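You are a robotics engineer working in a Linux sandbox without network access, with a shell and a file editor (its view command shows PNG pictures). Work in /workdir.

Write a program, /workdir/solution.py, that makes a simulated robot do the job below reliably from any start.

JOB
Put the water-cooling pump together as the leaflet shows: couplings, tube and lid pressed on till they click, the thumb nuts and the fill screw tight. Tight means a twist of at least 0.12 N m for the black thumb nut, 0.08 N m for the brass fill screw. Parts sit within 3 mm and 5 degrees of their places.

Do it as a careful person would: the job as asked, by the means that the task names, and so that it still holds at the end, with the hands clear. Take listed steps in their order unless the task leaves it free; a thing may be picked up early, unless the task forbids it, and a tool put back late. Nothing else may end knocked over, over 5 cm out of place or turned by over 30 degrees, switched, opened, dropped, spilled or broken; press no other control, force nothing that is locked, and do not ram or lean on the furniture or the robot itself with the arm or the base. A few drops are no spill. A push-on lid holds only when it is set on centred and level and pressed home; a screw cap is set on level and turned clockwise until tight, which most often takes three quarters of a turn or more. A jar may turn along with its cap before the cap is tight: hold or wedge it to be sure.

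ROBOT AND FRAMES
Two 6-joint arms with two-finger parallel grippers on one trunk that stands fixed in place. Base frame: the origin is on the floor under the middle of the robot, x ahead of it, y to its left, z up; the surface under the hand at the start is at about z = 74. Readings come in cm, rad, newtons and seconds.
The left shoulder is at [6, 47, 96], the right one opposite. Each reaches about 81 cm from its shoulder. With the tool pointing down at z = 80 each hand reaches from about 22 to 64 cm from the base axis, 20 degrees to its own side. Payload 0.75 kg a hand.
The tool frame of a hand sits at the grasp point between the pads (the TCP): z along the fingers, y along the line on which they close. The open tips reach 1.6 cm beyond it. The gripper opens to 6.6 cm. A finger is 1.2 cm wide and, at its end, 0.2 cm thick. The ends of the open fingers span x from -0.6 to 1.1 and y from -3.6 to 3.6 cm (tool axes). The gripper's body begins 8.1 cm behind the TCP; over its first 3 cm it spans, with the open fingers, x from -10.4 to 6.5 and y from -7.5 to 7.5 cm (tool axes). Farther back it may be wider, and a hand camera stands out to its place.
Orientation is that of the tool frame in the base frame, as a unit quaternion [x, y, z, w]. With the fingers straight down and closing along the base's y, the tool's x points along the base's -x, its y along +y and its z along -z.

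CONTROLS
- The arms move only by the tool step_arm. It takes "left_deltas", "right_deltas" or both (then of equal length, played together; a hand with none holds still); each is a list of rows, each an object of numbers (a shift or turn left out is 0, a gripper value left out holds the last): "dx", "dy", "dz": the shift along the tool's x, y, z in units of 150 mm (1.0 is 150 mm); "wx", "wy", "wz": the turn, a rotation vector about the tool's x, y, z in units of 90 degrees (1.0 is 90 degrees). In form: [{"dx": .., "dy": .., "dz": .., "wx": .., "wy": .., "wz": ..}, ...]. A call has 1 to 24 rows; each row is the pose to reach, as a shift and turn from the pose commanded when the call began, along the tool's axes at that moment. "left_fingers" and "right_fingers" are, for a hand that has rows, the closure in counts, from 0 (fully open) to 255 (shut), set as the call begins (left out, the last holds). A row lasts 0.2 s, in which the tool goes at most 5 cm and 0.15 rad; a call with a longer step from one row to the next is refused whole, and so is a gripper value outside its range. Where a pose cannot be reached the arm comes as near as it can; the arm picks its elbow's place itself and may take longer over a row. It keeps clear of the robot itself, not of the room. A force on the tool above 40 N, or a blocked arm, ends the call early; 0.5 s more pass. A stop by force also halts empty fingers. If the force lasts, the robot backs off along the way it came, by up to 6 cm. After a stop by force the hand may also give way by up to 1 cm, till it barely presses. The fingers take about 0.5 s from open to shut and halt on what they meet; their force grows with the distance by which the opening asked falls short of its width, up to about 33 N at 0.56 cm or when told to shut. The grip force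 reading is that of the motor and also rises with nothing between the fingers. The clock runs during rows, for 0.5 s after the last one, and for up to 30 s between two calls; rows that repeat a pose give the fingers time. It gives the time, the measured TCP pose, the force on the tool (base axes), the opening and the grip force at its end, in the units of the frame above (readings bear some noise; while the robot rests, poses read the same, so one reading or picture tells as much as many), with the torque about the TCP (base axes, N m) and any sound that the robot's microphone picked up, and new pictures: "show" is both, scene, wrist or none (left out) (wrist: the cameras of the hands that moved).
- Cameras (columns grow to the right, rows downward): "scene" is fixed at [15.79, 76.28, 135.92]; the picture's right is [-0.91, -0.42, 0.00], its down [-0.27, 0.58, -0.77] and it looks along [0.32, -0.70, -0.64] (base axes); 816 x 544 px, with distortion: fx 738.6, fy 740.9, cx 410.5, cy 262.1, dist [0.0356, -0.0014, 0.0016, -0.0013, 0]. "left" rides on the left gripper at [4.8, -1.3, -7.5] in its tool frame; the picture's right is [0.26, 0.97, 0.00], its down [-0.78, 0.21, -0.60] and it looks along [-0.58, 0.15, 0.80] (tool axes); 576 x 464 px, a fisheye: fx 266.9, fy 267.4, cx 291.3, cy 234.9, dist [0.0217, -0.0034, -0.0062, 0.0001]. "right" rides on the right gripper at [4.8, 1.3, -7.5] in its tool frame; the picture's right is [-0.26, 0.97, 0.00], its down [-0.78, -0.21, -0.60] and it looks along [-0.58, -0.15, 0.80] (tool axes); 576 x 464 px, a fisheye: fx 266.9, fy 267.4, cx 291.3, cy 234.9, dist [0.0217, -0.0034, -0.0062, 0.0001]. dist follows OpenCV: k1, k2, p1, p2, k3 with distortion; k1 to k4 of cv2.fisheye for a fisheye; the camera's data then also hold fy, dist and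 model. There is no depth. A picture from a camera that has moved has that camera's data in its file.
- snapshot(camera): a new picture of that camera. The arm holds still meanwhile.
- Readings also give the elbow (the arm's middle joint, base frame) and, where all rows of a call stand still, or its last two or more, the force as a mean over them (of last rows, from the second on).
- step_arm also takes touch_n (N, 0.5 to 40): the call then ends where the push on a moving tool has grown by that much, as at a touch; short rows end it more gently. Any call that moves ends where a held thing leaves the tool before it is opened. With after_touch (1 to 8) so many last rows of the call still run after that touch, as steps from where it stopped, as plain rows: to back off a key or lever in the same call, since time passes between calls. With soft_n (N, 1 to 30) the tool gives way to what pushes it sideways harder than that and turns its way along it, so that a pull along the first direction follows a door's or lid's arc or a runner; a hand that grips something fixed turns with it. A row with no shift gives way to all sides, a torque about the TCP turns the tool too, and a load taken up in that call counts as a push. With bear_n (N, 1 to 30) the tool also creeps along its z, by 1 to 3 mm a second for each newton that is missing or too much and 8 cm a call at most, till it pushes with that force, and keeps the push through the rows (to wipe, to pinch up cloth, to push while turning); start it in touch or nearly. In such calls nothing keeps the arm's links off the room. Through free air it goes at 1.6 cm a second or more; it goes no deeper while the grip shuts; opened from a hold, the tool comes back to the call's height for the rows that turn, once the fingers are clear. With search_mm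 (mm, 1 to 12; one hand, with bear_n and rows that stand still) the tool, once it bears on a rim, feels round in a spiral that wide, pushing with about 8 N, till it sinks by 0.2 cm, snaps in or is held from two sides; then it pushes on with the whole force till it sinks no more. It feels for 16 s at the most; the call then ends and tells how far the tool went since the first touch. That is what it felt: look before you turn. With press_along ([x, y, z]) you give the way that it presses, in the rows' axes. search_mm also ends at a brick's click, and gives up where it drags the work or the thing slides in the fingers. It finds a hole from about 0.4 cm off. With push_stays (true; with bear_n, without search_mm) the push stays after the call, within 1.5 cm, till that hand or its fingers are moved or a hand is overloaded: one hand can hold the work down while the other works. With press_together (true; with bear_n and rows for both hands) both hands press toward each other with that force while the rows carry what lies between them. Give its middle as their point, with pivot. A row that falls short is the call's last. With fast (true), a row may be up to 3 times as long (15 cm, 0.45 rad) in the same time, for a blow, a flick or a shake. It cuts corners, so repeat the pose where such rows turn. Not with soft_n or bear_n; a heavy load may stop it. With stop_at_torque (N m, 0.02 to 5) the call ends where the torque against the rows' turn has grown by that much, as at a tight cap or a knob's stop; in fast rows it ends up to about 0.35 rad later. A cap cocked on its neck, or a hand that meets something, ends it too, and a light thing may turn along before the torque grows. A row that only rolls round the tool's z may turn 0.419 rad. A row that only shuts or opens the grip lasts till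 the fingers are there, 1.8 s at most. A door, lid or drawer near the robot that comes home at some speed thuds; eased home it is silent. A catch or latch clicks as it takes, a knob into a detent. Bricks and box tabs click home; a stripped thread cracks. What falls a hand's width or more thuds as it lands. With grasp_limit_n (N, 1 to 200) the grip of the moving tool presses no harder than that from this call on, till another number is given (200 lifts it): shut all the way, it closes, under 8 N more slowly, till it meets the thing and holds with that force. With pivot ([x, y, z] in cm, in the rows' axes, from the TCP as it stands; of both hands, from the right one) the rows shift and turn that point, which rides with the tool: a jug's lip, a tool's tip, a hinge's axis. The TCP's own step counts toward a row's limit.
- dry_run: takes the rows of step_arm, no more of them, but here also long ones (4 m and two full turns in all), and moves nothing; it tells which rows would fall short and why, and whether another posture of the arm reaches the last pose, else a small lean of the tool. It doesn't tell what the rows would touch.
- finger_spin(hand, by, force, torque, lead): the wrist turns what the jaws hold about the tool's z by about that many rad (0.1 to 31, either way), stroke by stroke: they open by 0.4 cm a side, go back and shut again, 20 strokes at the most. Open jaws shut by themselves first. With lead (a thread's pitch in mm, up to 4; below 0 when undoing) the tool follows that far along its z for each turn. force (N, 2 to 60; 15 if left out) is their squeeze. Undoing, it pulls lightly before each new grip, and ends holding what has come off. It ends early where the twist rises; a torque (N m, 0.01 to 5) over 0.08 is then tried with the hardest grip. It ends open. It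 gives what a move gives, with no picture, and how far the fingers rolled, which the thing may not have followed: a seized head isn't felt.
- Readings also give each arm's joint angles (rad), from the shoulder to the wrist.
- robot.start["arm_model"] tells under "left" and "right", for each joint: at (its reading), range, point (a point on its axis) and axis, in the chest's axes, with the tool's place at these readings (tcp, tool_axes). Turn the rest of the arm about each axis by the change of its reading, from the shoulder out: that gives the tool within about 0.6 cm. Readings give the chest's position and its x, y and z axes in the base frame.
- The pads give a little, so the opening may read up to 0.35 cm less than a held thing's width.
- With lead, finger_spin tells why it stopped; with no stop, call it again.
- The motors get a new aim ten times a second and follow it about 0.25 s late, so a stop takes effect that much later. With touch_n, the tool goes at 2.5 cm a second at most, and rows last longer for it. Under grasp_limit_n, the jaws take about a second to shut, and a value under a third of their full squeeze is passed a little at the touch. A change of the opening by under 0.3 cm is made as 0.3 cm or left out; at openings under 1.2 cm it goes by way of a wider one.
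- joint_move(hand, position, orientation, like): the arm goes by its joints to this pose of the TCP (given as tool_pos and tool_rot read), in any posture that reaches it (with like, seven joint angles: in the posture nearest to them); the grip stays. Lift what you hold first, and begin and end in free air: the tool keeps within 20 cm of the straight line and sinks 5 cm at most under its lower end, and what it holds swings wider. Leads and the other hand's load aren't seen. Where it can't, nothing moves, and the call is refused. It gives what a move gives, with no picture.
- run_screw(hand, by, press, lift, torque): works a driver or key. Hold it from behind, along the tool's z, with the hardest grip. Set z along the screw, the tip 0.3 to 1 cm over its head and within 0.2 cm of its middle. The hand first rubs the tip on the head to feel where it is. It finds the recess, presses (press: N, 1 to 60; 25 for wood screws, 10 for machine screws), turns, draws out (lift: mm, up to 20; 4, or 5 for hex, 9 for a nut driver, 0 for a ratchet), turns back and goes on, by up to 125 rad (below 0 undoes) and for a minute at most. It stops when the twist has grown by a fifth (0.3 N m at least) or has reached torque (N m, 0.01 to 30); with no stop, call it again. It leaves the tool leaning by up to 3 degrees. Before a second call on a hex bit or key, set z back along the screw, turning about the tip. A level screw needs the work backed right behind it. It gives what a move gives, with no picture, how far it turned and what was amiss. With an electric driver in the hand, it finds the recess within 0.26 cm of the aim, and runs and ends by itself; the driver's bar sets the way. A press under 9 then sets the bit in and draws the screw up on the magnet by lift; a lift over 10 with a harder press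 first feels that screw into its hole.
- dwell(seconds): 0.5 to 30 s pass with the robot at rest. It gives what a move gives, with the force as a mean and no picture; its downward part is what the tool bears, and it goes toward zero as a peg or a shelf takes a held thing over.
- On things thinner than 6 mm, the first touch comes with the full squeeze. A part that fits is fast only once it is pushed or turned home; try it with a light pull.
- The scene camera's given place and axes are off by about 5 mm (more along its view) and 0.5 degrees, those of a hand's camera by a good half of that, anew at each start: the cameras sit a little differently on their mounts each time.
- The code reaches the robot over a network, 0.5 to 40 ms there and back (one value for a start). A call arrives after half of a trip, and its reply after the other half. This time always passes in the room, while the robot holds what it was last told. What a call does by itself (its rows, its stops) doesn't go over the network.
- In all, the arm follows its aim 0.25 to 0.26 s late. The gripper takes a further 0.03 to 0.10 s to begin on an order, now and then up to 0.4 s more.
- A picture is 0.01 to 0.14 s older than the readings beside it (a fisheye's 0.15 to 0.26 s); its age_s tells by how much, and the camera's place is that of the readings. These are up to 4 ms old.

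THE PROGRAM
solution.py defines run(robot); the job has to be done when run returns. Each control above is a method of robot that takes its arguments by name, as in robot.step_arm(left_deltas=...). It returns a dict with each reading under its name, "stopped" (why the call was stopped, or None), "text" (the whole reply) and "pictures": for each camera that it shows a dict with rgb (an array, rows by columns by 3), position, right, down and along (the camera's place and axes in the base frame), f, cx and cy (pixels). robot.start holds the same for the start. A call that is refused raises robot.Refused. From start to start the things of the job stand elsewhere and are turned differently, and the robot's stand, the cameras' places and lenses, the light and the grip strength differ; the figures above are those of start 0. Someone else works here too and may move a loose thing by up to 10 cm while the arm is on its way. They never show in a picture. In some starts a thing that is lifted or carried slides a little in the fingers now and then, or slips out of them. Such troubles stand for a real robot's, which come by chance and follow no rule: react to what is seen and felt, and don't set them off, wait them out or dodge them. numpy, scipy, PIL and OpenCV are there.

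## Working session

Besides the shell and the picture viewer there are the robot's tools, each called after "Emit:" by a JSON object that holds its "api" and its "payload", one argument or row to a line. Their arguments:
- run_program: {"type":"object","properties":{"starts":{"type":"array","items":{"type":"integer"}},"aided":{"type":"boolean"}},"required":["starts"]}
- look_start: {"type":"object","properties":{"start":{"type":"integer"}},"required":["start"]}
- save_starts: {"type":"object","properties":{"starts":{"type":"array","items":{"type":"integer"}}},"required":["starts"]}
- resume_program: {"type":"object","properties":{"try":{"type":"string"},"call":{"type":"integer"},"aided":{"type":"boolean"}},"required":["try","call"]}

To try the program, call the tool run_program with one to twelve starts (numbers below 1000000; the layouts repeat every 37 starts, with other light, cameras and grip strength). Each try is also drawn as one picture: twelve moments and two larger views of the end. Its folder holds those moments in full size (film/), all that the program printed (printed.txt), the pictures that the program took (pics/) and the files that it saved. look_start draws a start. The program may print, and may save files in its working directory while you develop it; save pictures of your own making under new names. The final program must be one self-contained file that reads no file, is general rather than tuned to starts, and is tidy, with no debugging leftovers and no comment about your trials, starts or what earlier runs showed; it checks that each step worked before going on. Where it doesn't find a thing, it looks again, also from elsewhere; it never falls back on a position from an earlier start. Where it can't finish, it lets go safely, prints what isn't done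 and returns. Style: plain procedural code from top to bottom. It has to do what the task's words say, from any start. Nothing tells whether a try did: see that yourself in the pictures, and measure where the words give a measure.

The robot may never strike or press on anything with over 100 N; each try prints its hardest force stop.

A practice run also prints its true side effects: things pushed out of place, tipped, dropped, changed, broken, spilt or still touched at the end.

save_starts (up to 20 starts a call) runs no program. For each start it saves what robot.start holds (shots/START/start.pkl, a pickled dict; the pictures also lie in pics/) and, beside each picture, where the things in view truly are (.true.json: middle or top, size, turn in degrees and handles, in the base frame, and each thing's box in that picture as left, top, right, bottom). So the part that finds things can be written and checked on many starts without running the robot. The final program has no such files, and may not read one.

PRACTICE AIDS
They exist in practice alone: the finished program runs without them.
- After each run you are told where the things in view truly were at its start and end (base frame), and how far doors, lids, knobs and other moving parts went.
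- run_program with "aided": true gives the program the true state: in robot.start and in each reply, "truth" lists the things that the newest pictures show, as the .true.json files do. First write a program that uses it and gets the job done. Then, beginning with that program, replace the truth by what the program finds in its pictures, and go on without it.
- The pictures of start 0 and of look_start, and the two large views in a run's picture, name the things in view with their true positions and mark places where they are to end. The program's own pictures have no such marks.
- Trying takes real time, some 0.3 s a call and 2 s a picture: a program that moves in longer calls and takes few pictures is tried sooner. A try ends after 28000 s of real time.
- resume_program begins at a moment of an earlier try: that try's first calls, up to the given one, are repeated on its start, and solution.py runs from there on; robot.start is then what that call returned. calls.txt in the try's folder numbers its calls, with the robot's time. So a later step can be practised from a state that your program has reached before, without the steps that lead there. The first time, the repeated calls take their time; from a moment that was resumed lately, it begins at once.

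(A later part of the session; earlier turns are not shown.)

```bash
cd /workdir && cat src/h_handle.py
```

```text
# ---------------------------------------------------------------- getting about

def open_to(hand, width):
    play(hand, [ARM[hand]["aim"]] * 2, **{hand + "_fingers": int(np.clip(38.2 * (OPEN - width), 0, 255))})


def shut(hand, force):
    play(hand, [ARM[hand]["aim"]] * 3, **{hand + "_fingers": 255}, grasp_limit_n=force)


def settle(hand, T, tolerance=0.1, tries=3):
    """Moves to T until the readings show the tool within the tolerance. Returns what is left."""
    for _ in range(tries):
        move(hand, T, 1.2)
        miss = norm(gap(T, tool(hand))[:3] * [1, 1, 0.7])
        if miss < tolerance:
            break
    return miss


def rise(hand, height, pace=1.5):
    """Lifts the tool straight up, as far as the arm reaches."""
    for up in np.arange(height, 0.3, -1.0):
        if joints_for(hand, shifted(tool(hand), up * Z), 0.01) is not None:
            move(hand, shifted(tool(hand), up * Z), pace)
            return


def open_wide(hand):
    """Opens the empty hand fully, after rising to where there is room for that."""
    widths = np.arange(OPEN, ARM[hand]["width"] + 0.2, -1.0)
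    if len(widths):
        points, world = np.vstack([hand_points(round(width, 1)) for width in widths]), scenery()
        rise(hand, next((up for up in range(12) if room(world, shifted(tool(hand), up * Z), points) > 0.4), 12))
        open_to(hand, OPEN)


def loaded_points(hand):
    """The points of the gripper and of what it holds, in the tool frame."""
    arm = ARM[hand]
    points = hand_points(round(arm["width"], 1))
    if not arm["held"]:
        return points
    load = thing_points(arm["held"])
    return np.vstack([points, np.c_[at(arm["grip"], load[:, :3]), load[:, 3]]])


def leg_room(hand, A, B, arc, world, points):
    """The least gap around the hand on its way from A to B."""
    count = int(max(norm(gap(A, B)[:3]) / 1.5, np.abs(backward(hand, A) - backward(hand, B)).max() / 0.12)) + 2
    least = 2.0
    for share in np.linspace(0, 1, count):
        T = between(hand, A, B, share, arc)
        if from_trunk(T) < -0.6:
            return -1.0
        least = min(least, room(world, T, points), above_table(T, points))
    return least


def lifted(hand, T, z):
    """The reachable pose at height z that is nearest to being straight over T."""
    for back in (0, 2, 4, 7, 10, 14):
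        U = shifted(T, max(0, z - T[2, 3]) * Z - back * way(radial(hand, T[:3, 3])))
        if joints_for(hand, U, 0.0) is not None:
            return U


def route(hand, start, goal, world, points):
    """The lowest clear way between two poses: its least gap, and its legs as (pose, arc)."""
    first, last = (max(0, 1.3 - min(room(world, T, points), above_table(T, points))) for T in (start, goal))
    best = (-9.0, [(goal, True)])
    for z in max(start[2, 3], goal[2, 3]) + np.array([0, 2, 4, 7, 10, 14, 18, 23]):
        A, B = lifted(hand, start, z), lifted(hand, goal, z)
        if A is None or B is None:
            continue
        far = norm(gap(A, B)[:2]) > 1.5 or norm(gap(A, B)[3:]) > 0.15
        least = min(leg_room(hand, A, B, True, world, points) + (0 if far else max(first, last)),
                    leg_room(hand, start, A, False, world, points) + first,
                    leg_room(hand, B, goal, False, world, points) + last)
        best = max(best, (least, [(A, False), (B, True), (goal, False)]), key=lambda b: b[0])
        if least >= 1.2:
            break
    return best


def home(hand):
    return frame((27, 43 if hand == "left" else -43, 103), pointing(0))


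def travel(hand, goal, pace=3.5):
    """Takes the hand to a pose by a clear way, with the other hand out of it."""
    if STATE["busy"] != hand:
        travel(other(hand), home(other(hand)))
    STATE["busy"] = hand
    world, points = scenery(ARM[hand]["held"]), loaded_points(hand)
    least, legs = route(hand, tool(hand), goal, world, points)
    if least < 1.2:
        via = frame(ARM[hand]["shoulder"] + 40 * way(0.6 * radial(hand, goal[:3, 3])) + 4 * Z, pointing(0))
        first, second = route(hand, tool(hand), via, world, points), route(hand, via, goal, world, points)
        if min(first[0], second[0]) > least + 0.2:
            least, legs = min(first[0], second[0]), first[1] + second[1]
    if least < 0:
        raise Mishap("there is no clear way")
    for T, arc in legs:
        if norm(gap(tool(hand), T) * [1, 1, 1, 10, 10, 10]) > 0.5:
            move(hand, T, pace if arc else 0.7 * pace, arc=arc)


def below_top(name, T):
    """How far the fingertips of a tool at T are below the top of a thing."""
    points = outline(shape_of(name), 50 * X, 1.0)[0]
    return at(THINGS[name], points)[:, 2].max() - at(T, [0.35, 0, 1.6])[2]


def view_over(hand, name, T):
    """A pose near grasp T from which the camera sees the thing well."""
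    points, world = at(THINGS[name], thing_points(name)[:, :3]), scenery()
    clear, ahead = below_top(name, T), np.cross(T[:3, 1], Z)
    best = (-9, shifted(T, 2.5 * upward(T)))
    for up, back in itertools.product((2.5, 4.5, 1.2, 0.6), (0, 2, 4, 6, 9, -2, -4)):
        U = shifted(T, (clear + up) * upward(T) - back * ahead)
        worth = in_view(hand, U, points).mean() - 0.015 * abs(back) - 0.02 * abs(up - 2.5)
        if worth > best[0] and strain(hand, U, OPEN, world, 0) < np.inf:
            best = (worth, U)
    return best[1]


# ---------------------------------------------------------------- taking and putting down

COLLAR = 2.1
SWINGS = (0.25, -0.25, 0.55, -0.55, 0.9, -0.9)


def flipped(name, T):
    """A round thing's pose after it is turned end over end."""
    return twisted(T, np.r_[0, 0, 0, np.pi * unit(np.cross(T[:3, 2], Z + 0.1 * X))], middle(name, T))


def shows_underside(pic, name):
    """Whether the upper face of a standing nut or screw has the dark bore, or the shank, of its underside."""
    head = SHAPES[kind(name)][-1]
    face = max(at(THINGS[name], np.outer(head["z"], Z)), key=lambda p: p[2])
    lines = np.array([np.outer(np.linspace(-0.8, 0.8, 17), head["r"] * way(yaw)) for yaw in YAWS[:12]])
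    light = np.log(sample(pic["rgb"], project(pic, face + lines)).mean(2) + 8)
    dips = np.minimum(light[:, :-6], light[:, 6:]) - light[:, 3:-3]
    return dips.max(1).mean() > (0.32 if kind(name) == "nut" else 0.1)


def turned_over(pic, name):
    """The other way up for a standing nut or screw, with its head where the picture shows it."""
    head = at(THINGS[name], np.mean(SHAPES[kind(name)][-1]["z"]) * Z)
    T = twisted(THINGS[name], np.r_[0, 0, 0, np.pi * THINGS[name][:3, 0]], head)
    drop = above_table(T, thing_points(name))
    return shifted(T, on_level(pic, project(pic, head), head[2] - drop) - head) if drop < 1.2 else T


def check_place(pic, name, reach):
    """Updates the pose of a resting thing from a close picture."""
    P, part = THINGS[name], kind(name)
    spread = (0.6, 0.06, 0.006 if stance(P) else 0.03, 0.12)
    found = relocate(pic, name, P, spread, reach)
    if part == "coupling" or name in LAST_SEEN and part in ("impeller", "strainer", "tube", "lid"):
        rival = refit(pic, name, flipped(name, P), spread, reach)
        note("flipped", rival[1])
        found = rival if rival[1] > found[1] + (0.1 if part == "coupling" else 0.04) else found
    if found[1] < CONVINCING[part]:
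        rival = relocate(pic, name, P, (0.6, 0.3, 0.03, 0.12), reach)
        found = rival if rival[1] > found[1] + 0.1 else found
    T, score, count, _ = found
    note("check", name, score, count, gap(P, T))
    THINGS[name] = T
    show(pic, name)
    if score < CONVINCING[part] - 0.13 or count < 15:
        THINGS[name] = P
        forget(name)
        raise Mishap("the %s is not where it was" % name)
    if part in THREADED and stance(T) and shows_underside(pic, name) == (stance(T) == 1):
        THINGS[name] = turned_over(pic, name)


def check_width(hand):
    arm = ARM[hand]
    name = arm["held"]
    if not max(0.15, arm["girth"] - 0.6) < arm["width"] < arm["girth"] + 0.45:
        if arm["width"] < 0.15:
            forget(name)
        raise Mishap("the %s is not in the fingers as it should be" % name)


def check_grip(hand, pic):
    """Updates the pose of the held thing, as it was taken or as it has slid since. False if it isn't made out."""
    check_width(hand)
    arm, T = ARM[hand], tool(hand)
    name, taken = arm["held"], T @ arm["taken"]
    turn, pad = np.kron(np.eye(2), T[:3, :3]), at(T, [0.35, 0, 1.1])
    shape, near, enough = shape_of(name), neighbours(pic, name, taken), CONVINCING[kind(name)]
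    firm = (0.15, 0.04, 0.1, 0.04, 0.04, 0.08) if name == "ring" else (0.15, 0.04, 0.06, 0.008, 0.015, 0.02)
    expected = max(10, 0.6 * len(edges(pic, shape, taken, near)["local"]))

    def fitted(start, anchor, spread):
        U, worth, count, _ = fit(pic, shape, start, (anchor, pad, turn @ np.diag(spread) ** 2 @ turn.T), near, (8, 4, 2))
        return U, worth * min(1.0, np.sqrt(count / expected))

    def sought(starts, swing):
        spread = (0.6, 0.04, 0.6, firm[3], swing, firm[5])
        return max((fitted(slide(pic, shape, S, 24, near)[1], S, spread) for S in starts), key=lambda f: f[1])

    P, score = fitted(THINGS[name], taken, firm)
    if score < enough + 0.1:
        slid, rival = sought([shifted(taken, -drop * Z) for drop in np.arange(0, bounds(shape)[1], 0.6)], firm[4])
        swung = sought([twisted(taken, np.r_[0, 0, 0, angle * T[:3, 1]], pad) for angle in SWINGS], 0.3)
        if swung[1] > rival + 0.1 and norm(gap(taken, swung[0])[3:]) > 0.15:
            slid, rival = swung
        note("rival", score, rival, gap(arm["taken"], inv(T) @ slid))
        if rival > max(score + 0.15, enough - 0.08):
            P, score, arm["taken"] = slid, rival, inv(T) @ slid
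    note("grip", name, score, gap(arm["plan"]["grip"], inv(T) @ P), arm["width"])
    if score > enough - 0.2:
        arm["grip"], THINGS[name] = inv(T) @ P, P
    show(pic, name)
    return score > enough - 0.2


def close_on(name, plan):
    hand, hold = plan["hand"], plan["hold"]
    grip = squared(inv(tool(hand)) @ THINGS[name], hold)
    if hold is MOUNTING["coupling"]:  # with the fingertips down on its collar it can't tip when it is pressed in
        shut(hand, 3)
        play(hand, [pressing(hand, shifted(tool(hand), -0.3 * Z), force) for force in (2, 5, 8, 9, 9, 9)])
        note("collar", at(tool(hand), [0.35, 0, 1.6])[2] - TABLE, ARM[hand]["force"], ARM[hand]["width"])
        grip = frame(np.r_[grip[:2, 3], 1.6 + COLLAR], align(grip[:3, 2], -Z) @ grip[:3, :3])
    shut(hand, hold["squeeze"])
    ARM[hand].update(held=name, plan=plan, grip=grip, taken=grip, girth=girth(name, plan))
    note("took", name, ARM[hand]["width"], ARM[hand]["girth"])


def grasp_at(name, plan):
    """Looks at a thing from close by and closes the fingers on it as planned."""
    hand, before = plan["hand"], THINGS[name]
    FAILED.append((hand, plan["tool"]))
    open_wide(hand)
    travel(hand, view_over(hand, name, plan["tool"]))
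    pic = look(hand)
    check_place(pic, name, 25)
    if name != "body" and from_pump(plan["tool"], hand_points(plan["opening"])) < 1.5:
        check_pump(pic, 25)
    point, moved = at(before, plan["hold"]["point"]), gap(before, THINGS[name])
    turn = moved[5] if kind(name) in OBLONG or not stance(before) else 0
    T = twisted(plan["tool"], np.r_[at(THINGS[name], plan["hold"]["point"]) - point, 0, 0, turn], point)
    if (norm(moved * [1, 1, 1, 4, 4, 4]) > 2 or joints_for(hand, T, 0.0) is None
            or room(scenery(), T, hand_points(plan["opening"])) < -0.2):
        raise Mishap("the %s lies a little elsewhere" % name)
    if plan["opening"] < OPEN - 0.2:
        open_to(hand, plan["opening"])
    over = shifted(T, min(below_top(name, T) + 0.8, tool(hand)[2, 3] - T[2, 3]) * upward(T))
    if norm(gap(tool(hand), over)[:2]) > 3:
        travel(hand, over)
    settle(hand, over, 0.2, 2)
    if settle(hand, T, 0.12) > 0.45:
        raise Mishap("the fingers do not get down to the %s" % name)
    close_on(name, plan)
    try:
        check_width(hand)
    except Mishap:
        ARM[hand]["held"] = None
        open_to(hand, plan["opening"])
        raise
    FAILED.pop()


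def take(name, plan):
    grasp_at(name, plan)
    rise(plan["hand"], 3.0)
    check_grip(plan["hand"], look(plan["hand"]))


def holding(hand, P):
    """The tool pose that holds the held thing at P."""
    return P @ inv(ARM[hand]["grip"])


def release(hand, width):
    arm = ARM[hand]
    play(hand, [arm["q"] - SAG])
    arm["held"] = None
    open_to(hand, width)


def step_back(hand, name):
    """Takes the open hand off a thing and a picture of it."""
    T = tool(hand)
    rise(hand, 1.5, 0.7)
    rise(hand, below_top(name, tool(hand)) + 1.0)
    open_wide(hand)
    travel(hand, view_over(hand, name, T))
    return look(hand)


def landing(plan):
    """The tool pose that rests the held thing on its place, as level as the hand can hold it there."""
    hand, P = plan["hand"], plan["place"]
    name, grip = ARM[hand]["held"], ARM[hand]["grip"][:3, :3]
    slid = rotvec(plan["grip"][:3, :3].T @ grip)
    for share in np.linspace(0, 1, 6):
        T = holding(hand, resting(name, P[:3, :3] @ rot(share * slid), middle(name, P)))
        free = above_table(T, hand_points(plan["opening"]))
        if joints_for(hand, T, 0.0) is not None and free > -0.2:
            break
    return shifted(T, max(0, -0.2 - free) * Z)


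def set_down(plan):
    """Puts the held thing on the table as planned and sees how it has come to rest."""
    hand = plan["hand"]
    name = ARM[hand]["held"]
    travel(hand, shifted(landing(plan), 2.0 * Z))
    margin = -0.1 if check_grip(hand, look(hand)) else 0.5
    T = landing(plan)
    settle(hand, shifted(T, (0.6 + margin) * Z), 0.3, 2)
    move(hand, shifted(tool(hand), (T[2, 3] + margin - tool(hand)[2, 3]) * Z), 0.5)
    note("down", name, gap(plan["place"], THINGS[name]))
    check_width(hand)
    release(hand, plan["hold"]["opening"])
    THINGS[name] = resting(name, plan["place"][:3, :3], middle(name))
    check_place(step_back(hand, name), name, 12)


def put_away(hand):
    """Puts down what the hand holds, wherever there is room."""
    arm = ARM[hand]
    name, plan = arm["held"], arm["plan"]
    options = [{**plan, "grip": arm["grip"], "pitch": pitch} for pitch in {plan["pitch"], 0, 52, -34}]
    stages = [(options, 0, wanted) for wanted in (3, 2, 1, 0)] + [([plan], 0, 0)]
    found = next(itertools.chain.from_iterable(placings(name, *stage) for stage in stages), None)
    if found is None:
        raise Mishap("there is no room to put the %s down" % name)
    set_down(found)


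def first_possible(plans):
    return next((plan for plan in itertools.islice(plans, 30) if arm_gets_there(plan["hand"], plan["tool"])), None)


def relay(name, keep_off=()):
    """Puts a part, or else what keeps the hand from it, on a better spot."""
    plan = first_possible(relay_plans(name, keep_off))
    blockers, needed = ((), None) if plan else in_the_way(name)
    for blocker in blockers:
        if blocker == "body" and "pump goal" not in STATE:
            return place_pump(True)
        plan = blocker != "body" and first_possible(relay_plans(blocker, [*keep_off, needed]))
        if plan:
            name = blocker
            break
    if not plan:
        forget(name)
        raise Mishap("the %s can't be grasped" % name)
    note("relay", name, plan["hand"], plan["tool"][:3, 3], plan["pitch"], plan["skew"], plan["place"][:3, 3])
    take(name, plan)
    set_down(plan)


def bring(name):
    """Gets a part upright into a hand that can mount it, by way of the table where needed. Returns that hand."""
    for relays in range(7):
        if relays == 4 and stance(THINGS[name]) == 1 and not mounting_plans(name, THINGS[name], scenery(), {}):
            place_pump(True)
        plan = first_possible(mounting_plans(name, THINGS[name], scenery(), {}))
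        if plan:
            note("bring", name, plan["hand"], plan["tool"][:3, 3])
            take(name, plan)
            return plan["hand"]
        relay(name)
    raise Mishap("the %s does not get to the pump" % name)


def level(B):
    return frame(np.r_[B[:2, 3], TABLE], spin(heading(B[:3, 0])))


def slide_pump(plan):
    """Draws the pump, which is too heavy to carry, over the mat."""
    hand, aboard = plan["hand"], riders()
    grasp_at("body", plan)
    start, goal = tool(hand), holding(hand, plan["place"])
    goal[2, 3] = start[2, 3] + 0.5
    try:
        move(hand, shifted(start, 0.5 * Z), 0.5)
        move(hand, goal, 1.0)
        note("slid", gap(goal, tool(hand)), ARM[hand]["force"])
    except Mishap:
        forget("body")
        raise
    finally:
        release(hand, OPEN)
    THINGS["body"] = level(THINGS["body"])
    check_place(step_back(hand, "body"), "body", 25)
    THINGS.update({name: THINGS["body"] @ local for name, local in aboard.items()})


def place_pump(must):
    """Moves the pump to where the hands can work on it from above, if that is needed or pays."""
    for _ in range(12):
        plan = first_possible(pump_plans(must or pump_cost(THINGS["body"]) == np.inf))
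        if plan is None:
            return
        note("pump", plan["hand"], plan["pitch"], plan["place"][:3, 3], plan["blockers"], plan["cost"])
        if not plan["blockers"]:
            return slide_pump(plan)
        shape = SHAPES["body"]
        swept = [(shape, inv(T), T[:3, 3], 11.0) for T in slide_path(THINGS["body"], plan["place"])[::-2]]
        STATE["pump goal"] = plan["place"]
        try:
            relay(plan["blockers"][0], swept)
        finally:
            del STATE["pump goal"]
```

```bash
cd /workdir && cat src/i_job.py
```

```text
# ---------------------------------------------------------------- mounting

# Heights over the seat: where a part is lined up, where it is lowered to, and what shows that it went in.
DESCENT = {"impeller": (0.7, 0.12, 0.5), "ring": (1.1, 1.1, 9), "top": (3.15, 1.9, 2.4), "nut": (1.0, 0.2, 9),
           "coupling": (1.15, 0.6, 0.7), "strainer": (1.4, 0.1, 0.6), "tube": (1.35, 0.2, 0.6), "lid": (1.2, 0.45, 0.7),
           "screw": (1.1, 0.45, 9)}
# The angle through which a thread runs, its length, and the torques to be met in turn; at the second it is tight.
THREADS = {"nut": (38.0, 0.46, (0.05, 0.13, 0.15, 0.18)), "screw": (30.4, 0.74, (0.04, 0.09, 0.105, 0.12))}
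COVERS = {"top": ("impeller", "ring"), "tube": ("strainer",)}
ROLL = 2.83
NUDGES = [(0, 0), (0, 0), (0.12, 0), (-0.12, 0), (0, 0.12), (0, -0.12), (0.22, 0), (-0.22, 0)]


def check_pump(pic, reach):
    """Updates the pump's pose from a picture. False if it isn't where it was."""
    seek = relocate if reach > 20 else refit
    T, score, count, _ = seek(pic, "body", level(THINGS["body"]), (0.4, 0.06, 0.003, 0.03), reach)
    if 0.45 < score < 0.77:
        looser = refit(pic, "body", level(T), (0.4, 0.3, 0.012, 0.03), 6)
        T, score, count, _ = looser if looser[1] > score + 0.06 else (T, score, count, None)
    note("pump", score, count, gap(THINGS["body"], T))
    if score > 0.55 and count > 25:
        THINGS["body"] = T
    return score > 0.55 and count > 25


def follow_pump(pic, reach):
    if not (check_pump(pic, reach) or check_pump(pic, 40)):
        forget("body")
        raise Mishap("the pump is not where it was")


def offset(name):
    """How far a part is from its seat, in the pump's axes."""
    return at(inv(THINGS["body"]), THINGS[name][:3, 3]) - SEATS[name]


def give_up(name, hand, reason):
    """Takes the held part off the pump and puts it on the table, to start afresh."""
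    rise(hand, HOVER[kind(name)] + 1.2 - offset(name)[2], 1.0)
    put_away(hand)
    raise Mishap(reason % name)


def check_hold(name, hand, pic):
    """Makes sure that the part is still held so that it can be mounted."""
    seen_well = check_grip(hand, pic)
    planned, grip = ARM[hand]["plan"]["grip"], ARM[hand]["grip"]
    askew = angle_between(planned[:3, 2], grip[:3, 2]) > (4 if kind(name) in THREADED else 8) * DEG
    if askew or norm(gap(planned, grip)[:3]) > 1.2 or not seen_well:
        give_up(name, hand, "the %s has slid in the fingers")


def approach(name, hand):
    """Brings the held part over its seat. Returns the pose on the pump that it is to get."""
    poses = seat_poses(name, hand, ARM[hand]["grip"], scenery(name))
    pose = next((p["pose"] for p in poses[:8] if arm_gets_there(hand, holding(hand, p["pose"]))), None)
    if pose is None:
        give_up(name, hand, "the hand can't take the %s to its seat")
    local, clear = inv(THINGS["body"]) @ pose, (HOVER[kind(name)] + 1.2) * Z
    over, found = shifted(holding(hand, pose), clear), []
    views = [lifted(hand, over, over[2, 3] + (3.5 if name == "tube" else 0.5))]
    if name == "top":
        beside = [shifted(over, y * over[:3, 1]) for y in (7, -7)]
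        views = sorted((T for T in beside if strain(hand, T, OPEN, scenery(name), 0) < np.inf),
                       key=lambda T: norm(gap(tool(hand), T)[:3]))
    for T in views:
        travel(hand, over if T is None else T)
        pic = look(hand)
        check_hold(name, hand, pic)
        follow_pump(pic, 14)
        found.append(THINGS["body"])
    if len(found) > 1:
        THINGS["body"] = twisted(found[0], gap(*found) / 2, found[0][:3, 3])
    over = shifted(holding(hand, THINGS["body"] @ local), clear)
    if norm(gap(tool(hand), over)[:2]) > 0.6:
        travel(hand, over)
    return local


def over_seat(hand, local, height, nudge):
    return shifted(holding(hand, THINGS["body"] @ local), height * Z + tool(hand)[:3, :2] @ nudge)


def line_up(name, hand, local, height, nudge, tolerance=0.07):
    """Holds the part at this height over its seat, centred by what the camera shows."""
    for _ in range(4):
        settle(hand, over_seat(hand, local, height, nudge), tolerance)
        pic = look(hand)
        check_hold(name, hand, pic)
        if name != "top":
            check_pump(pic, 0)
        miss = norm((over_seat(hand, local, height, nudge) @ ARM[hand]["grip"] - THINGS[name])[:2, 3])
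        seen("lined", name)
        if miss < tolerance:
            break
    show(pic, name, "body")
    if miss > 0.6:
        give_up(name, hand, "the %s can't be lined up")


def sink(name, hand, height):
    """Lowers the held part to a height over its seat. Returns the height that it gets to."""
    move(hand, shifted(tool(hand), (height - offset(name)[2]) * Z), 0.5)
    check_width(hand)
    seen("sunk", name)
    return offset(name)[2]


def press_home(hand, T, entered):
    """Pushes ever harder until there is a click, while the wrist keeps the tool over its final pose T."""
    arm = ARM[hand]
    for force in np.arange(1, 34, 1.5):
        here = shifted(tool(hand), -0.06 * Z)
        aim, miss = pressing(hand, here, force), gap(here, T)
        if miss[2] > 0.9 or force > 12 and -miss[2] > entered:
            break
        steer = np.linalg.solve(jacobian(hand, arm["q"] + arm["zero"])[:2, 3:5], miss[:2])
        aim[3:5] += steer + np.clip(steer / 0.002, -1, 1) * FRICTION[3:5]
        play(hand, [aim] * 2)
        note("  push", force, T[:3, :3].T @ gap(T, tool(hand))[:3], arm["force"])
        if STATE["clicked"] or norm(arm["force"]) > 34:
            break
    ease = 0.7 * np.sign(jacobian(hand, arm["q"])[2]) * FRICTION * [0, 1, 1, 0, 0, 0]
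    play(hand, [arm["q"] - SAG, arm["q"] - SAG + ease, arm["q"] - SAG + ease])
    return STATE["clicked"]


def press_lid(hand, local):
    """Lets go of the lid, which stands in the tube, and pushes it home with the fingertips."""
    R, head = tool(hand)[:3, :3], at(THINGS["body"] @ local, SHAPES["lid"][-1]["z"][1] * Z)
    T = frame(head - R @ [0.35, 0, 1.6], R)
    release(hand, MOUNTING["lid"]["opening"])
    move(hand, shifted(T, 1.5 * Z), 0.7)
    open_to(hand, 3.0)
    settle(hand, shifted(T, 1.0 * Z))
    move(hand, shifted(T, 0.4 * Z), 0.5)
    try:
        if not press_home(hand, T, 1.0):
            raise Mishap("the lid does not click")
    finally:
        rise(hand, 1.0, 0.7)
    return True


def roll(hand, by, rate, **options):
    """Rolls the wrist by this angle. Returns how far it got, and whether a torque stopped it."""
    arm = ARM[hand]
    start, count = arm["q"][5], min(24, int(abs(by) / rate) + 1)
    rows = [{"wz": float(by * (k + 1) / count / (90 * DEG))} for k in range(count)]
    stopped = call("step_arm", **{hand + "_deltas": rows}, **options)["stopped"]
    arm["aim"] = arm["q"].copy() if stopped else arm["aim"] + by * np.eye(6)[5]
    return arm["q"][5] - start, "torque" in (stopped or "")


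def resists(hand):
    """Whether a thread holds the part in the fingers against a light pull."""
    before = tool(hand)
    move(hand, shifted(before, 0.55 * Z), 0.5)
    note("pulled", gap(before, tool(hand))[:3], ARM[hand]["force"])
    held = tool(hand)[2, 3] - before[2, 3] + 0.04 * ARM[hand]["force"][2] < 0.08
    move(hand, before, 0.5)
    return held


def insert(name, hand, local, nudge):
    """One try at setting the held part into its seat. True if it went in."""
    part = kind(name)
    start, depth, entered = DESCENT[part]
    if offset(name)[2] > HOVER[part] > start + 1:
        line_up(name, hand, local, HOVER[part], (0, 0), 0.25)
    line_up(name, hand, local, start, nudge)
    reached = sink(name, hand, depth) if depth < start else start
    if part in PRESSED:
        done = STATE["clicked"] or press_home(hand, over_seat(hand, local, 0, nudge), entered)
        if part == "lid" and not done and offset(name)[2] < entered:
            done = press_lid(hand, local)
        seen("clicked", name, done)
    elif part in THREADED:
        turned = roll(hand, ROLL - ARM[hand]["aim"][5], 0.3, stop_at_torque=0.08)[0]
        check_width(hand)
        done = resists(hand)
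        seen("threaded", name, done)
        if done:
            TURNED[name] = turned
    else:
        done = reached < entered and (part != "top" or sink(name, hand, -0.2) < 0.22)
    if not done:
        rise(hand, start + 0.4 - offset(name)[2], 0.5)
    return done


def centre_ring(hand, pic):
    """While the ring hangs on the collar, nudges it to the middle between the fingers. Returns the last picture."""
    for _ in range(4):
        follow_pump(pic, 6)
        seat, world = at(THINGS["body"], SEATS["ring"]), scenery("ring")
        P, score, _, _ = refit(pic, "ring", frame(seat), (0.3, 0.25, 0.1, 0.02), 8)
        THINGS["ring"] = P
        seen("hangs", "ring", score, P[:3, 2])
        off = P[:3, 3] - seat
        if score < 0.5 or norm(P[:2, 2]) + 0.1 * norm(off[:2]) + 0.3 * off[2] < 0.075:
            break
        low = unit((P[:3, 2] + 0.15 * off) * [1, 1, 0])
        T = min((frame(seat - 0.1 * low - R @ [0.35, 0, 1.7], R) for R in map(pointing, YAWS)),
                key=lambda T: strain(hand, shifted(T, 0.3 * Z), 6.2, world) + 6 * abs(T[:3, 0] @ low))
        open_to(hand, 6.2)
        travel(hand, shifted(T, 1.8 * Z))
        settle(hand, shifted(T, 0.6 * Z), 0.1)
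        move(hand, shifted(tool(hand), (T[2, 3] - tool(hand)[2, 3]) * Z), 0.5)
        open_to(hand, 4.85)
        seen("squeezed", "ring", gap(T, tool(hand))[:3], ARM[hand]["width"])
        open_to(hand, 6.2)
        pic = step_back(hand, "ring")
    return pic


def sits(hand, pic, name):
    """Whether the picture shows the part on its seat. If not, it counts as lost."""
    MOUNTED.pop(name, None)
    if name == "ring":
        pic = centre_ring(hand, pic)
    follow_pump(pic, 6)
    P = THINGS["body"] @ frame(SEATS[name])
    score = refit(pic, name, P, (0.08, 0.04, 0.015, 0.01))[1]
    THINGS[name], rival, _, _ = refit(pic, name, P, (0.3, 0.25, 0.1, 0.02), 8)
    seen("left", name, score, rival, THINGS[name][:3, 2])
    show(pic, name, "body")
    forget(name)
    if score > max(CONVINCING[kind(name)] - 0.15, rival - 0.15):
        MOUNTED[name] = np.array(SEATS[name], float)
    return name in MOUNTED


def mount(name, hand):
    part, STATE["clicked"] = kind(name), False
    local = approach(name, hand)
    try:
        if not any(insert(name, hand, local, nudge) for nudge in NUDGES):
            give_up(name, hand, "the %s does not go in")
    except Mishap:
        if not (part in PRESSED and STATE["clicked"] or name in TURNED):
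            raise
    release(hand, {"ring": 0.9, "impeller": 4.4}.get(part, MOUNTING[part]["opening"]))
    THINGS[name] = THINGS["body"] @ local
    seen("released", name)
    if part in PRESSED + THREADED:
        MOUNTED[name] = np.array(SEATS[name], float)
        del THINGS[name]
        if part in PRESSED:
            rise(hand, 1.5, 0.7)
    elif not sits(hand, step_back(hand, name), name):
        raise Mishap("the %s does not sit right" % name)


def regrip(name, hand, pad):
    """Shuts the fingers afresh on a part that its thread holds. False if they miss it."""
    grip, R = MOUNTING[kind(name)], pointing(heading(-tool(hand)[:3, 0]))
    follow_pump(look(hand), 6)
    settle(hand, frame(at(THINGS["body"], MOUNTED[name] + grip["point"]) - R @ [pad, 0, grip["pad"][1]], R), 0.12)
    shut(hand, 200)
    return abs(ARM[hand]["width"] - 2 * SHAPES[kind(name)][-1]["r"]) < 0.4


def screw_down(name):
    """Turns a part that its thread holds, in long strokes while it runs freely, then in short ones until tight."""
    (angle, length, torques), grip = THREADS[kind(name)], MOUNTING[kind(name)]
    point = at(THINGS["body"], MOUNTED[name] + grip["point"])
    hand = min(seat_hands(name, THINGS["body"]) or HANDS, key=lambda h: norm(tool(h)[:3, 3] - point))
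    arm, stops, beyond, misses = ARM[hand], 0, 0, 0
    if norm(tool(hand)[:3, 3] - point) > 2:
        travel(hand, frame(point + 4 * Z, pointing(radial(hand, point))))
        open_to(hand, grip["opening"])
        follow_pump(look(hand), 14)
    for _ in range(30):
        left = angle - TURNED[name]
        MOUNTED[name] = SEATS[name] + length * max(0, left) / angle * Z
        free = left > 0.7 and not stops
        by = min(left - 0.3, 2 * ROLL) if free else 0.55
        if arm["aim"][5] + by > ROLL:
            roll(hand, -ROLL - arm["aim"][5], 0.41)
        misses = 0 if regrip(name, hand, 0.05 if free else 0.22) else misses + 1
        if not misses:
            turned, stopped = roll(hand, by, 0.4 if free else 0.125, stop_at_torque=torques[stops])
            TURNED[name] += turned
            stops = stops + stopped if stopped or left < 1.5 else 0
            beyond += stops > 1
            seen("stroke", name, TURNED[name] / 2 / np.pi, turned, stops, arm["width"])
        release(hand, grip["opening"])
        if stops == len(torques) or beyond > 4:
            MOUNTED[name] = np.array(SEATS[name], float)
            del TURNED[name]
            return rise(hand, 2.0, 1.0)
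        if misses > 2:
            THINGS[name] = THINGS["body"] @ frame(MOUNTED.pop(name))
            forget(name)
            del TURNED[name]
            raise Mishap("the %s is not on its thread" % name)
    if not (regrip(name, hand, 0.35) and resists(hand)):
        THINGS[name] = THINGS["body"] @ frame(SEATS[name] + length * Z)
        del MOUNTED[name], TURNED[name]
        STATE["loose"] = name
    release(hand, grip["opening"])
    raise Mishap("the %s does not get tight" % name)


# ---------------------------------------------------------------- the job

def survey_poses():
    return [(hand, frame((x, side * y, z), pointing(side * yaw * DEG, pitch * DEG)))
            for hand, side in zip(HANDS, (1, -1)) for x, y, z, yaw, pitch in SURVEY]


def wake(robot):
    for knowledge in (STATE, ARM, THINGS, MOUNTED, TURNED, LAST_SEEN, HUNCHES, UNSEEN, OBSTACLES, FAILED):
        knowledge.clear()
    STATE.update(robot=robot, busy=None, clicked=False)
    for hand in HANDS:
        read_arm_model(robot.start, hand)
    read(robot.start)
    for hand in HANDS:
        ARM[hand]["aim"] = ARM[hand]["q"] - SAG


def survey():
    """Looks the table over with both hands, learns their errors and finds the things."""
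    shots = []
    for hand, T in survey_poses():
        with contextlib.suppress(Mishap):
            if STATE["busy"] != hand:
                move(other(hand), home(other(hand)), 3.5, arc=True)
                STATE["busy"] = hand
            move(hand, T, 3.5, arc=True)
            shots.append(shoot(hand))
    for hand in HANDS:
        find_mount(hand, [shot for shot in shots if shot["hand"] == hand])
    pics = [develop(shot) for shot in shots]
    calibrate(pics)
    map_table(pics)
    inventory(pics, 3)


def search(name):
    """Looks for a thing, first around where it seemed to be or was last seen, then everywhere."""
    likely = HUNCHES.pop(name, (0, LAST_SEEN.get(name, frame(40 * X))))[1]
    centre, busy, pics = np.r_[likely[:2, 3], TABLE], STATE["busy"], []
    points = centre + np.array([r * way(yaw) for r in (3, 7, 11) for yaw in YAWS])
    views = sorted(survey_poses(),
                   key=lambda view: -(in_view(*view, points) / np.linalg.norm(points - view[1][:3, 3], axis=1)).sum())
    near = min(HANDS, key=lambda hand: max(stretch(hand, centre), 60 + (hand != busy)))
    yaws = radial(near, centre) + np.array([0, -70, 70]) * DEG
    views[:0] = [(near, frame(centre - 3 * way(yaw), pointing(yaw))) for yaw in yaws]
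    floor = TABLE + 13 + 7 * (name == "body" and "strainer" in MOUNTED)
    rise(busy, floor - tool(busy)[2, 3])
    for count, (hand, T) in enumerate(views, 1):
        held, poses = ARM[hand]["held"], (lifted(hand, T, floor + up) for up in (0, 4, 8, 12))
        T = next((U for U in poses if U is not None and from_trunk(U) > 0.5
                  and room(scenery(held), U, loaded_points(hand)) > 1.5), None)
        with contextlib.suppress(Mishap):
            if T is not None:
                travel(hand, T)
                if not held:
                    open_wide(hand)
                pics.append(look(hand))
                pics[-1]["free"][covered(pics[-1], [(shape_of(held), THINGS[held])] if held else [])] = 0
        if count in (3, 7, 13, len(views)):
            gone = {thing: THINGS.pop(thing) for thing in list(THINGS) if count > 3 and is_gone(pics, thing)}
            inventory(pics, 3 if count > 3 else 1)
            THINGS.update({**gone, **THINGS})
            if name in THINGS:
                return
    raise Mishap("the %s is nowhere to be seen" % name)


def has_entered(name):
    return norm(offset(name) / [0.4, 0.4, DESCENT[kind(name)][0] - 0.4]) < 1


def recover():
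    """Brings the hands to rest, clear of the work, after a mishap."""
    hand = STATE["busy"]
    arm = ARM[hand]
    play(hand, [arm["q"] - SAG] * 5)
    name = arm["held"]
    if name and arm["width"] < 0.15:
        forget(name)
    elif name == "body" or name and "body" in THINGS and has_entered(name):
        release(hand, arm["plan"]["opening"])
    elif name:
        arm["girth"] = arm["width"]
    elif arm["width"] < 2.4:
        open_to(hand, arm["width"] + 1.2)
    rise(hand, 3)


def review(name):
    """Goes to look whether a part that nothing holds is on its seat."""
    seat = at(THINGS["body"], SEATS[name])
    hand = min(HANDS, key=lambda h: stretch(h, seat))
    yaw, height = radial(hand, seat), {"strainer": 9.5, "top": 7}.get(name, 4.5)
    travel(hand, lifted(hand, frame(seat - 2 * way(yaw), pointing(yaw)), seat[2] + height))
    open_wide(hand)
    return sits(hand, look(hand), name)


def take_stock(name):
    """After a mishap: carries on with a part that has got onto its seat, or checks the loose ones that it will cover."""
    P = THINGS[name]
    if not on_seat(name, P):
        for part in COVERS.get(name, ()) if middle(name)[2] < TABLE + 5 else ():
            if not review(part):
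                raise Mishap("the %s has left its seat" % part)
    elif kind(name) in THREADED and STATE.pop("loose", None) != name:
        MOUNTED[name], TURNED[name] = np.array(SEATS[name], float), 0.0
        del THINGS[name]
    elif kind(name) not in THREADED + PRESSED and not review(name):
        THINGS[name] = P


def install(name, again):
    """One attempt at a step of the leaflet."""
    if "body" not in THINGS:
        search("body")
    for hand in HANDS:
        if ARM[hand]["held"]:
            put_away(hand)
    for thing in sorted(missing(), key=lambda thing: thing != name):
        if thing in missing() and (thing == name or thing not in UNSEEN):
            UNSEEN.add(thing)
            search(thing)
            UNSEEN.remove(thing)
    if again and name in THINGS:
        take_stock(name)
    if not STATE.get("placed") or pump_cost(THINGS["body"]) == np.inf:
        place_pump(False)
        STATE["placed"] = True
    if name not in MOUNTED:
        mount(name, bring(name))
    if name in TURNED:
        screw_down(name)


def undone():
    return [name for name in SEATS if name not in MOUNTED or name in TURNED]


def assemble():
    """Takes the leaflet's steps in their order, each as often as it needs."""
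    attempts = dict.fromkeys(SEATS, 0)
    while undone() and attempts[undone()[0]] < 10:
        name = undone()[0]
        mark(name)
        attempts[name] += 1
        try:
            install(name, attempts[name] > 1)
        except SETBACKS as setback:
            print("%s: %s" % (name, setback))
            with contextlib.suppress(*SETBACKS):
                recover()


def finish():
    """Puts down what a hand still holds, takes the hands away and tells how far the job is."""
    for hand in HANDS * 3:
        if ARM[hand]["held"]:
            with contextlib.suppress(*SETBACKS):
                put_away(hand)
    with contextlib.suppress(*SETBACKS):
        travel(STATE["busy"], home(STATE["busy"]))
    print("Not done: " + ", ".join(undone()) if undone() else "The pump is assembled.")


def run(robot):
    wake(robot)
    try:
        survey()
    except SETBACKS as setback:
        print("The table can't be made out: %s" % setback)
    else:
        assemble()
    finish()
```

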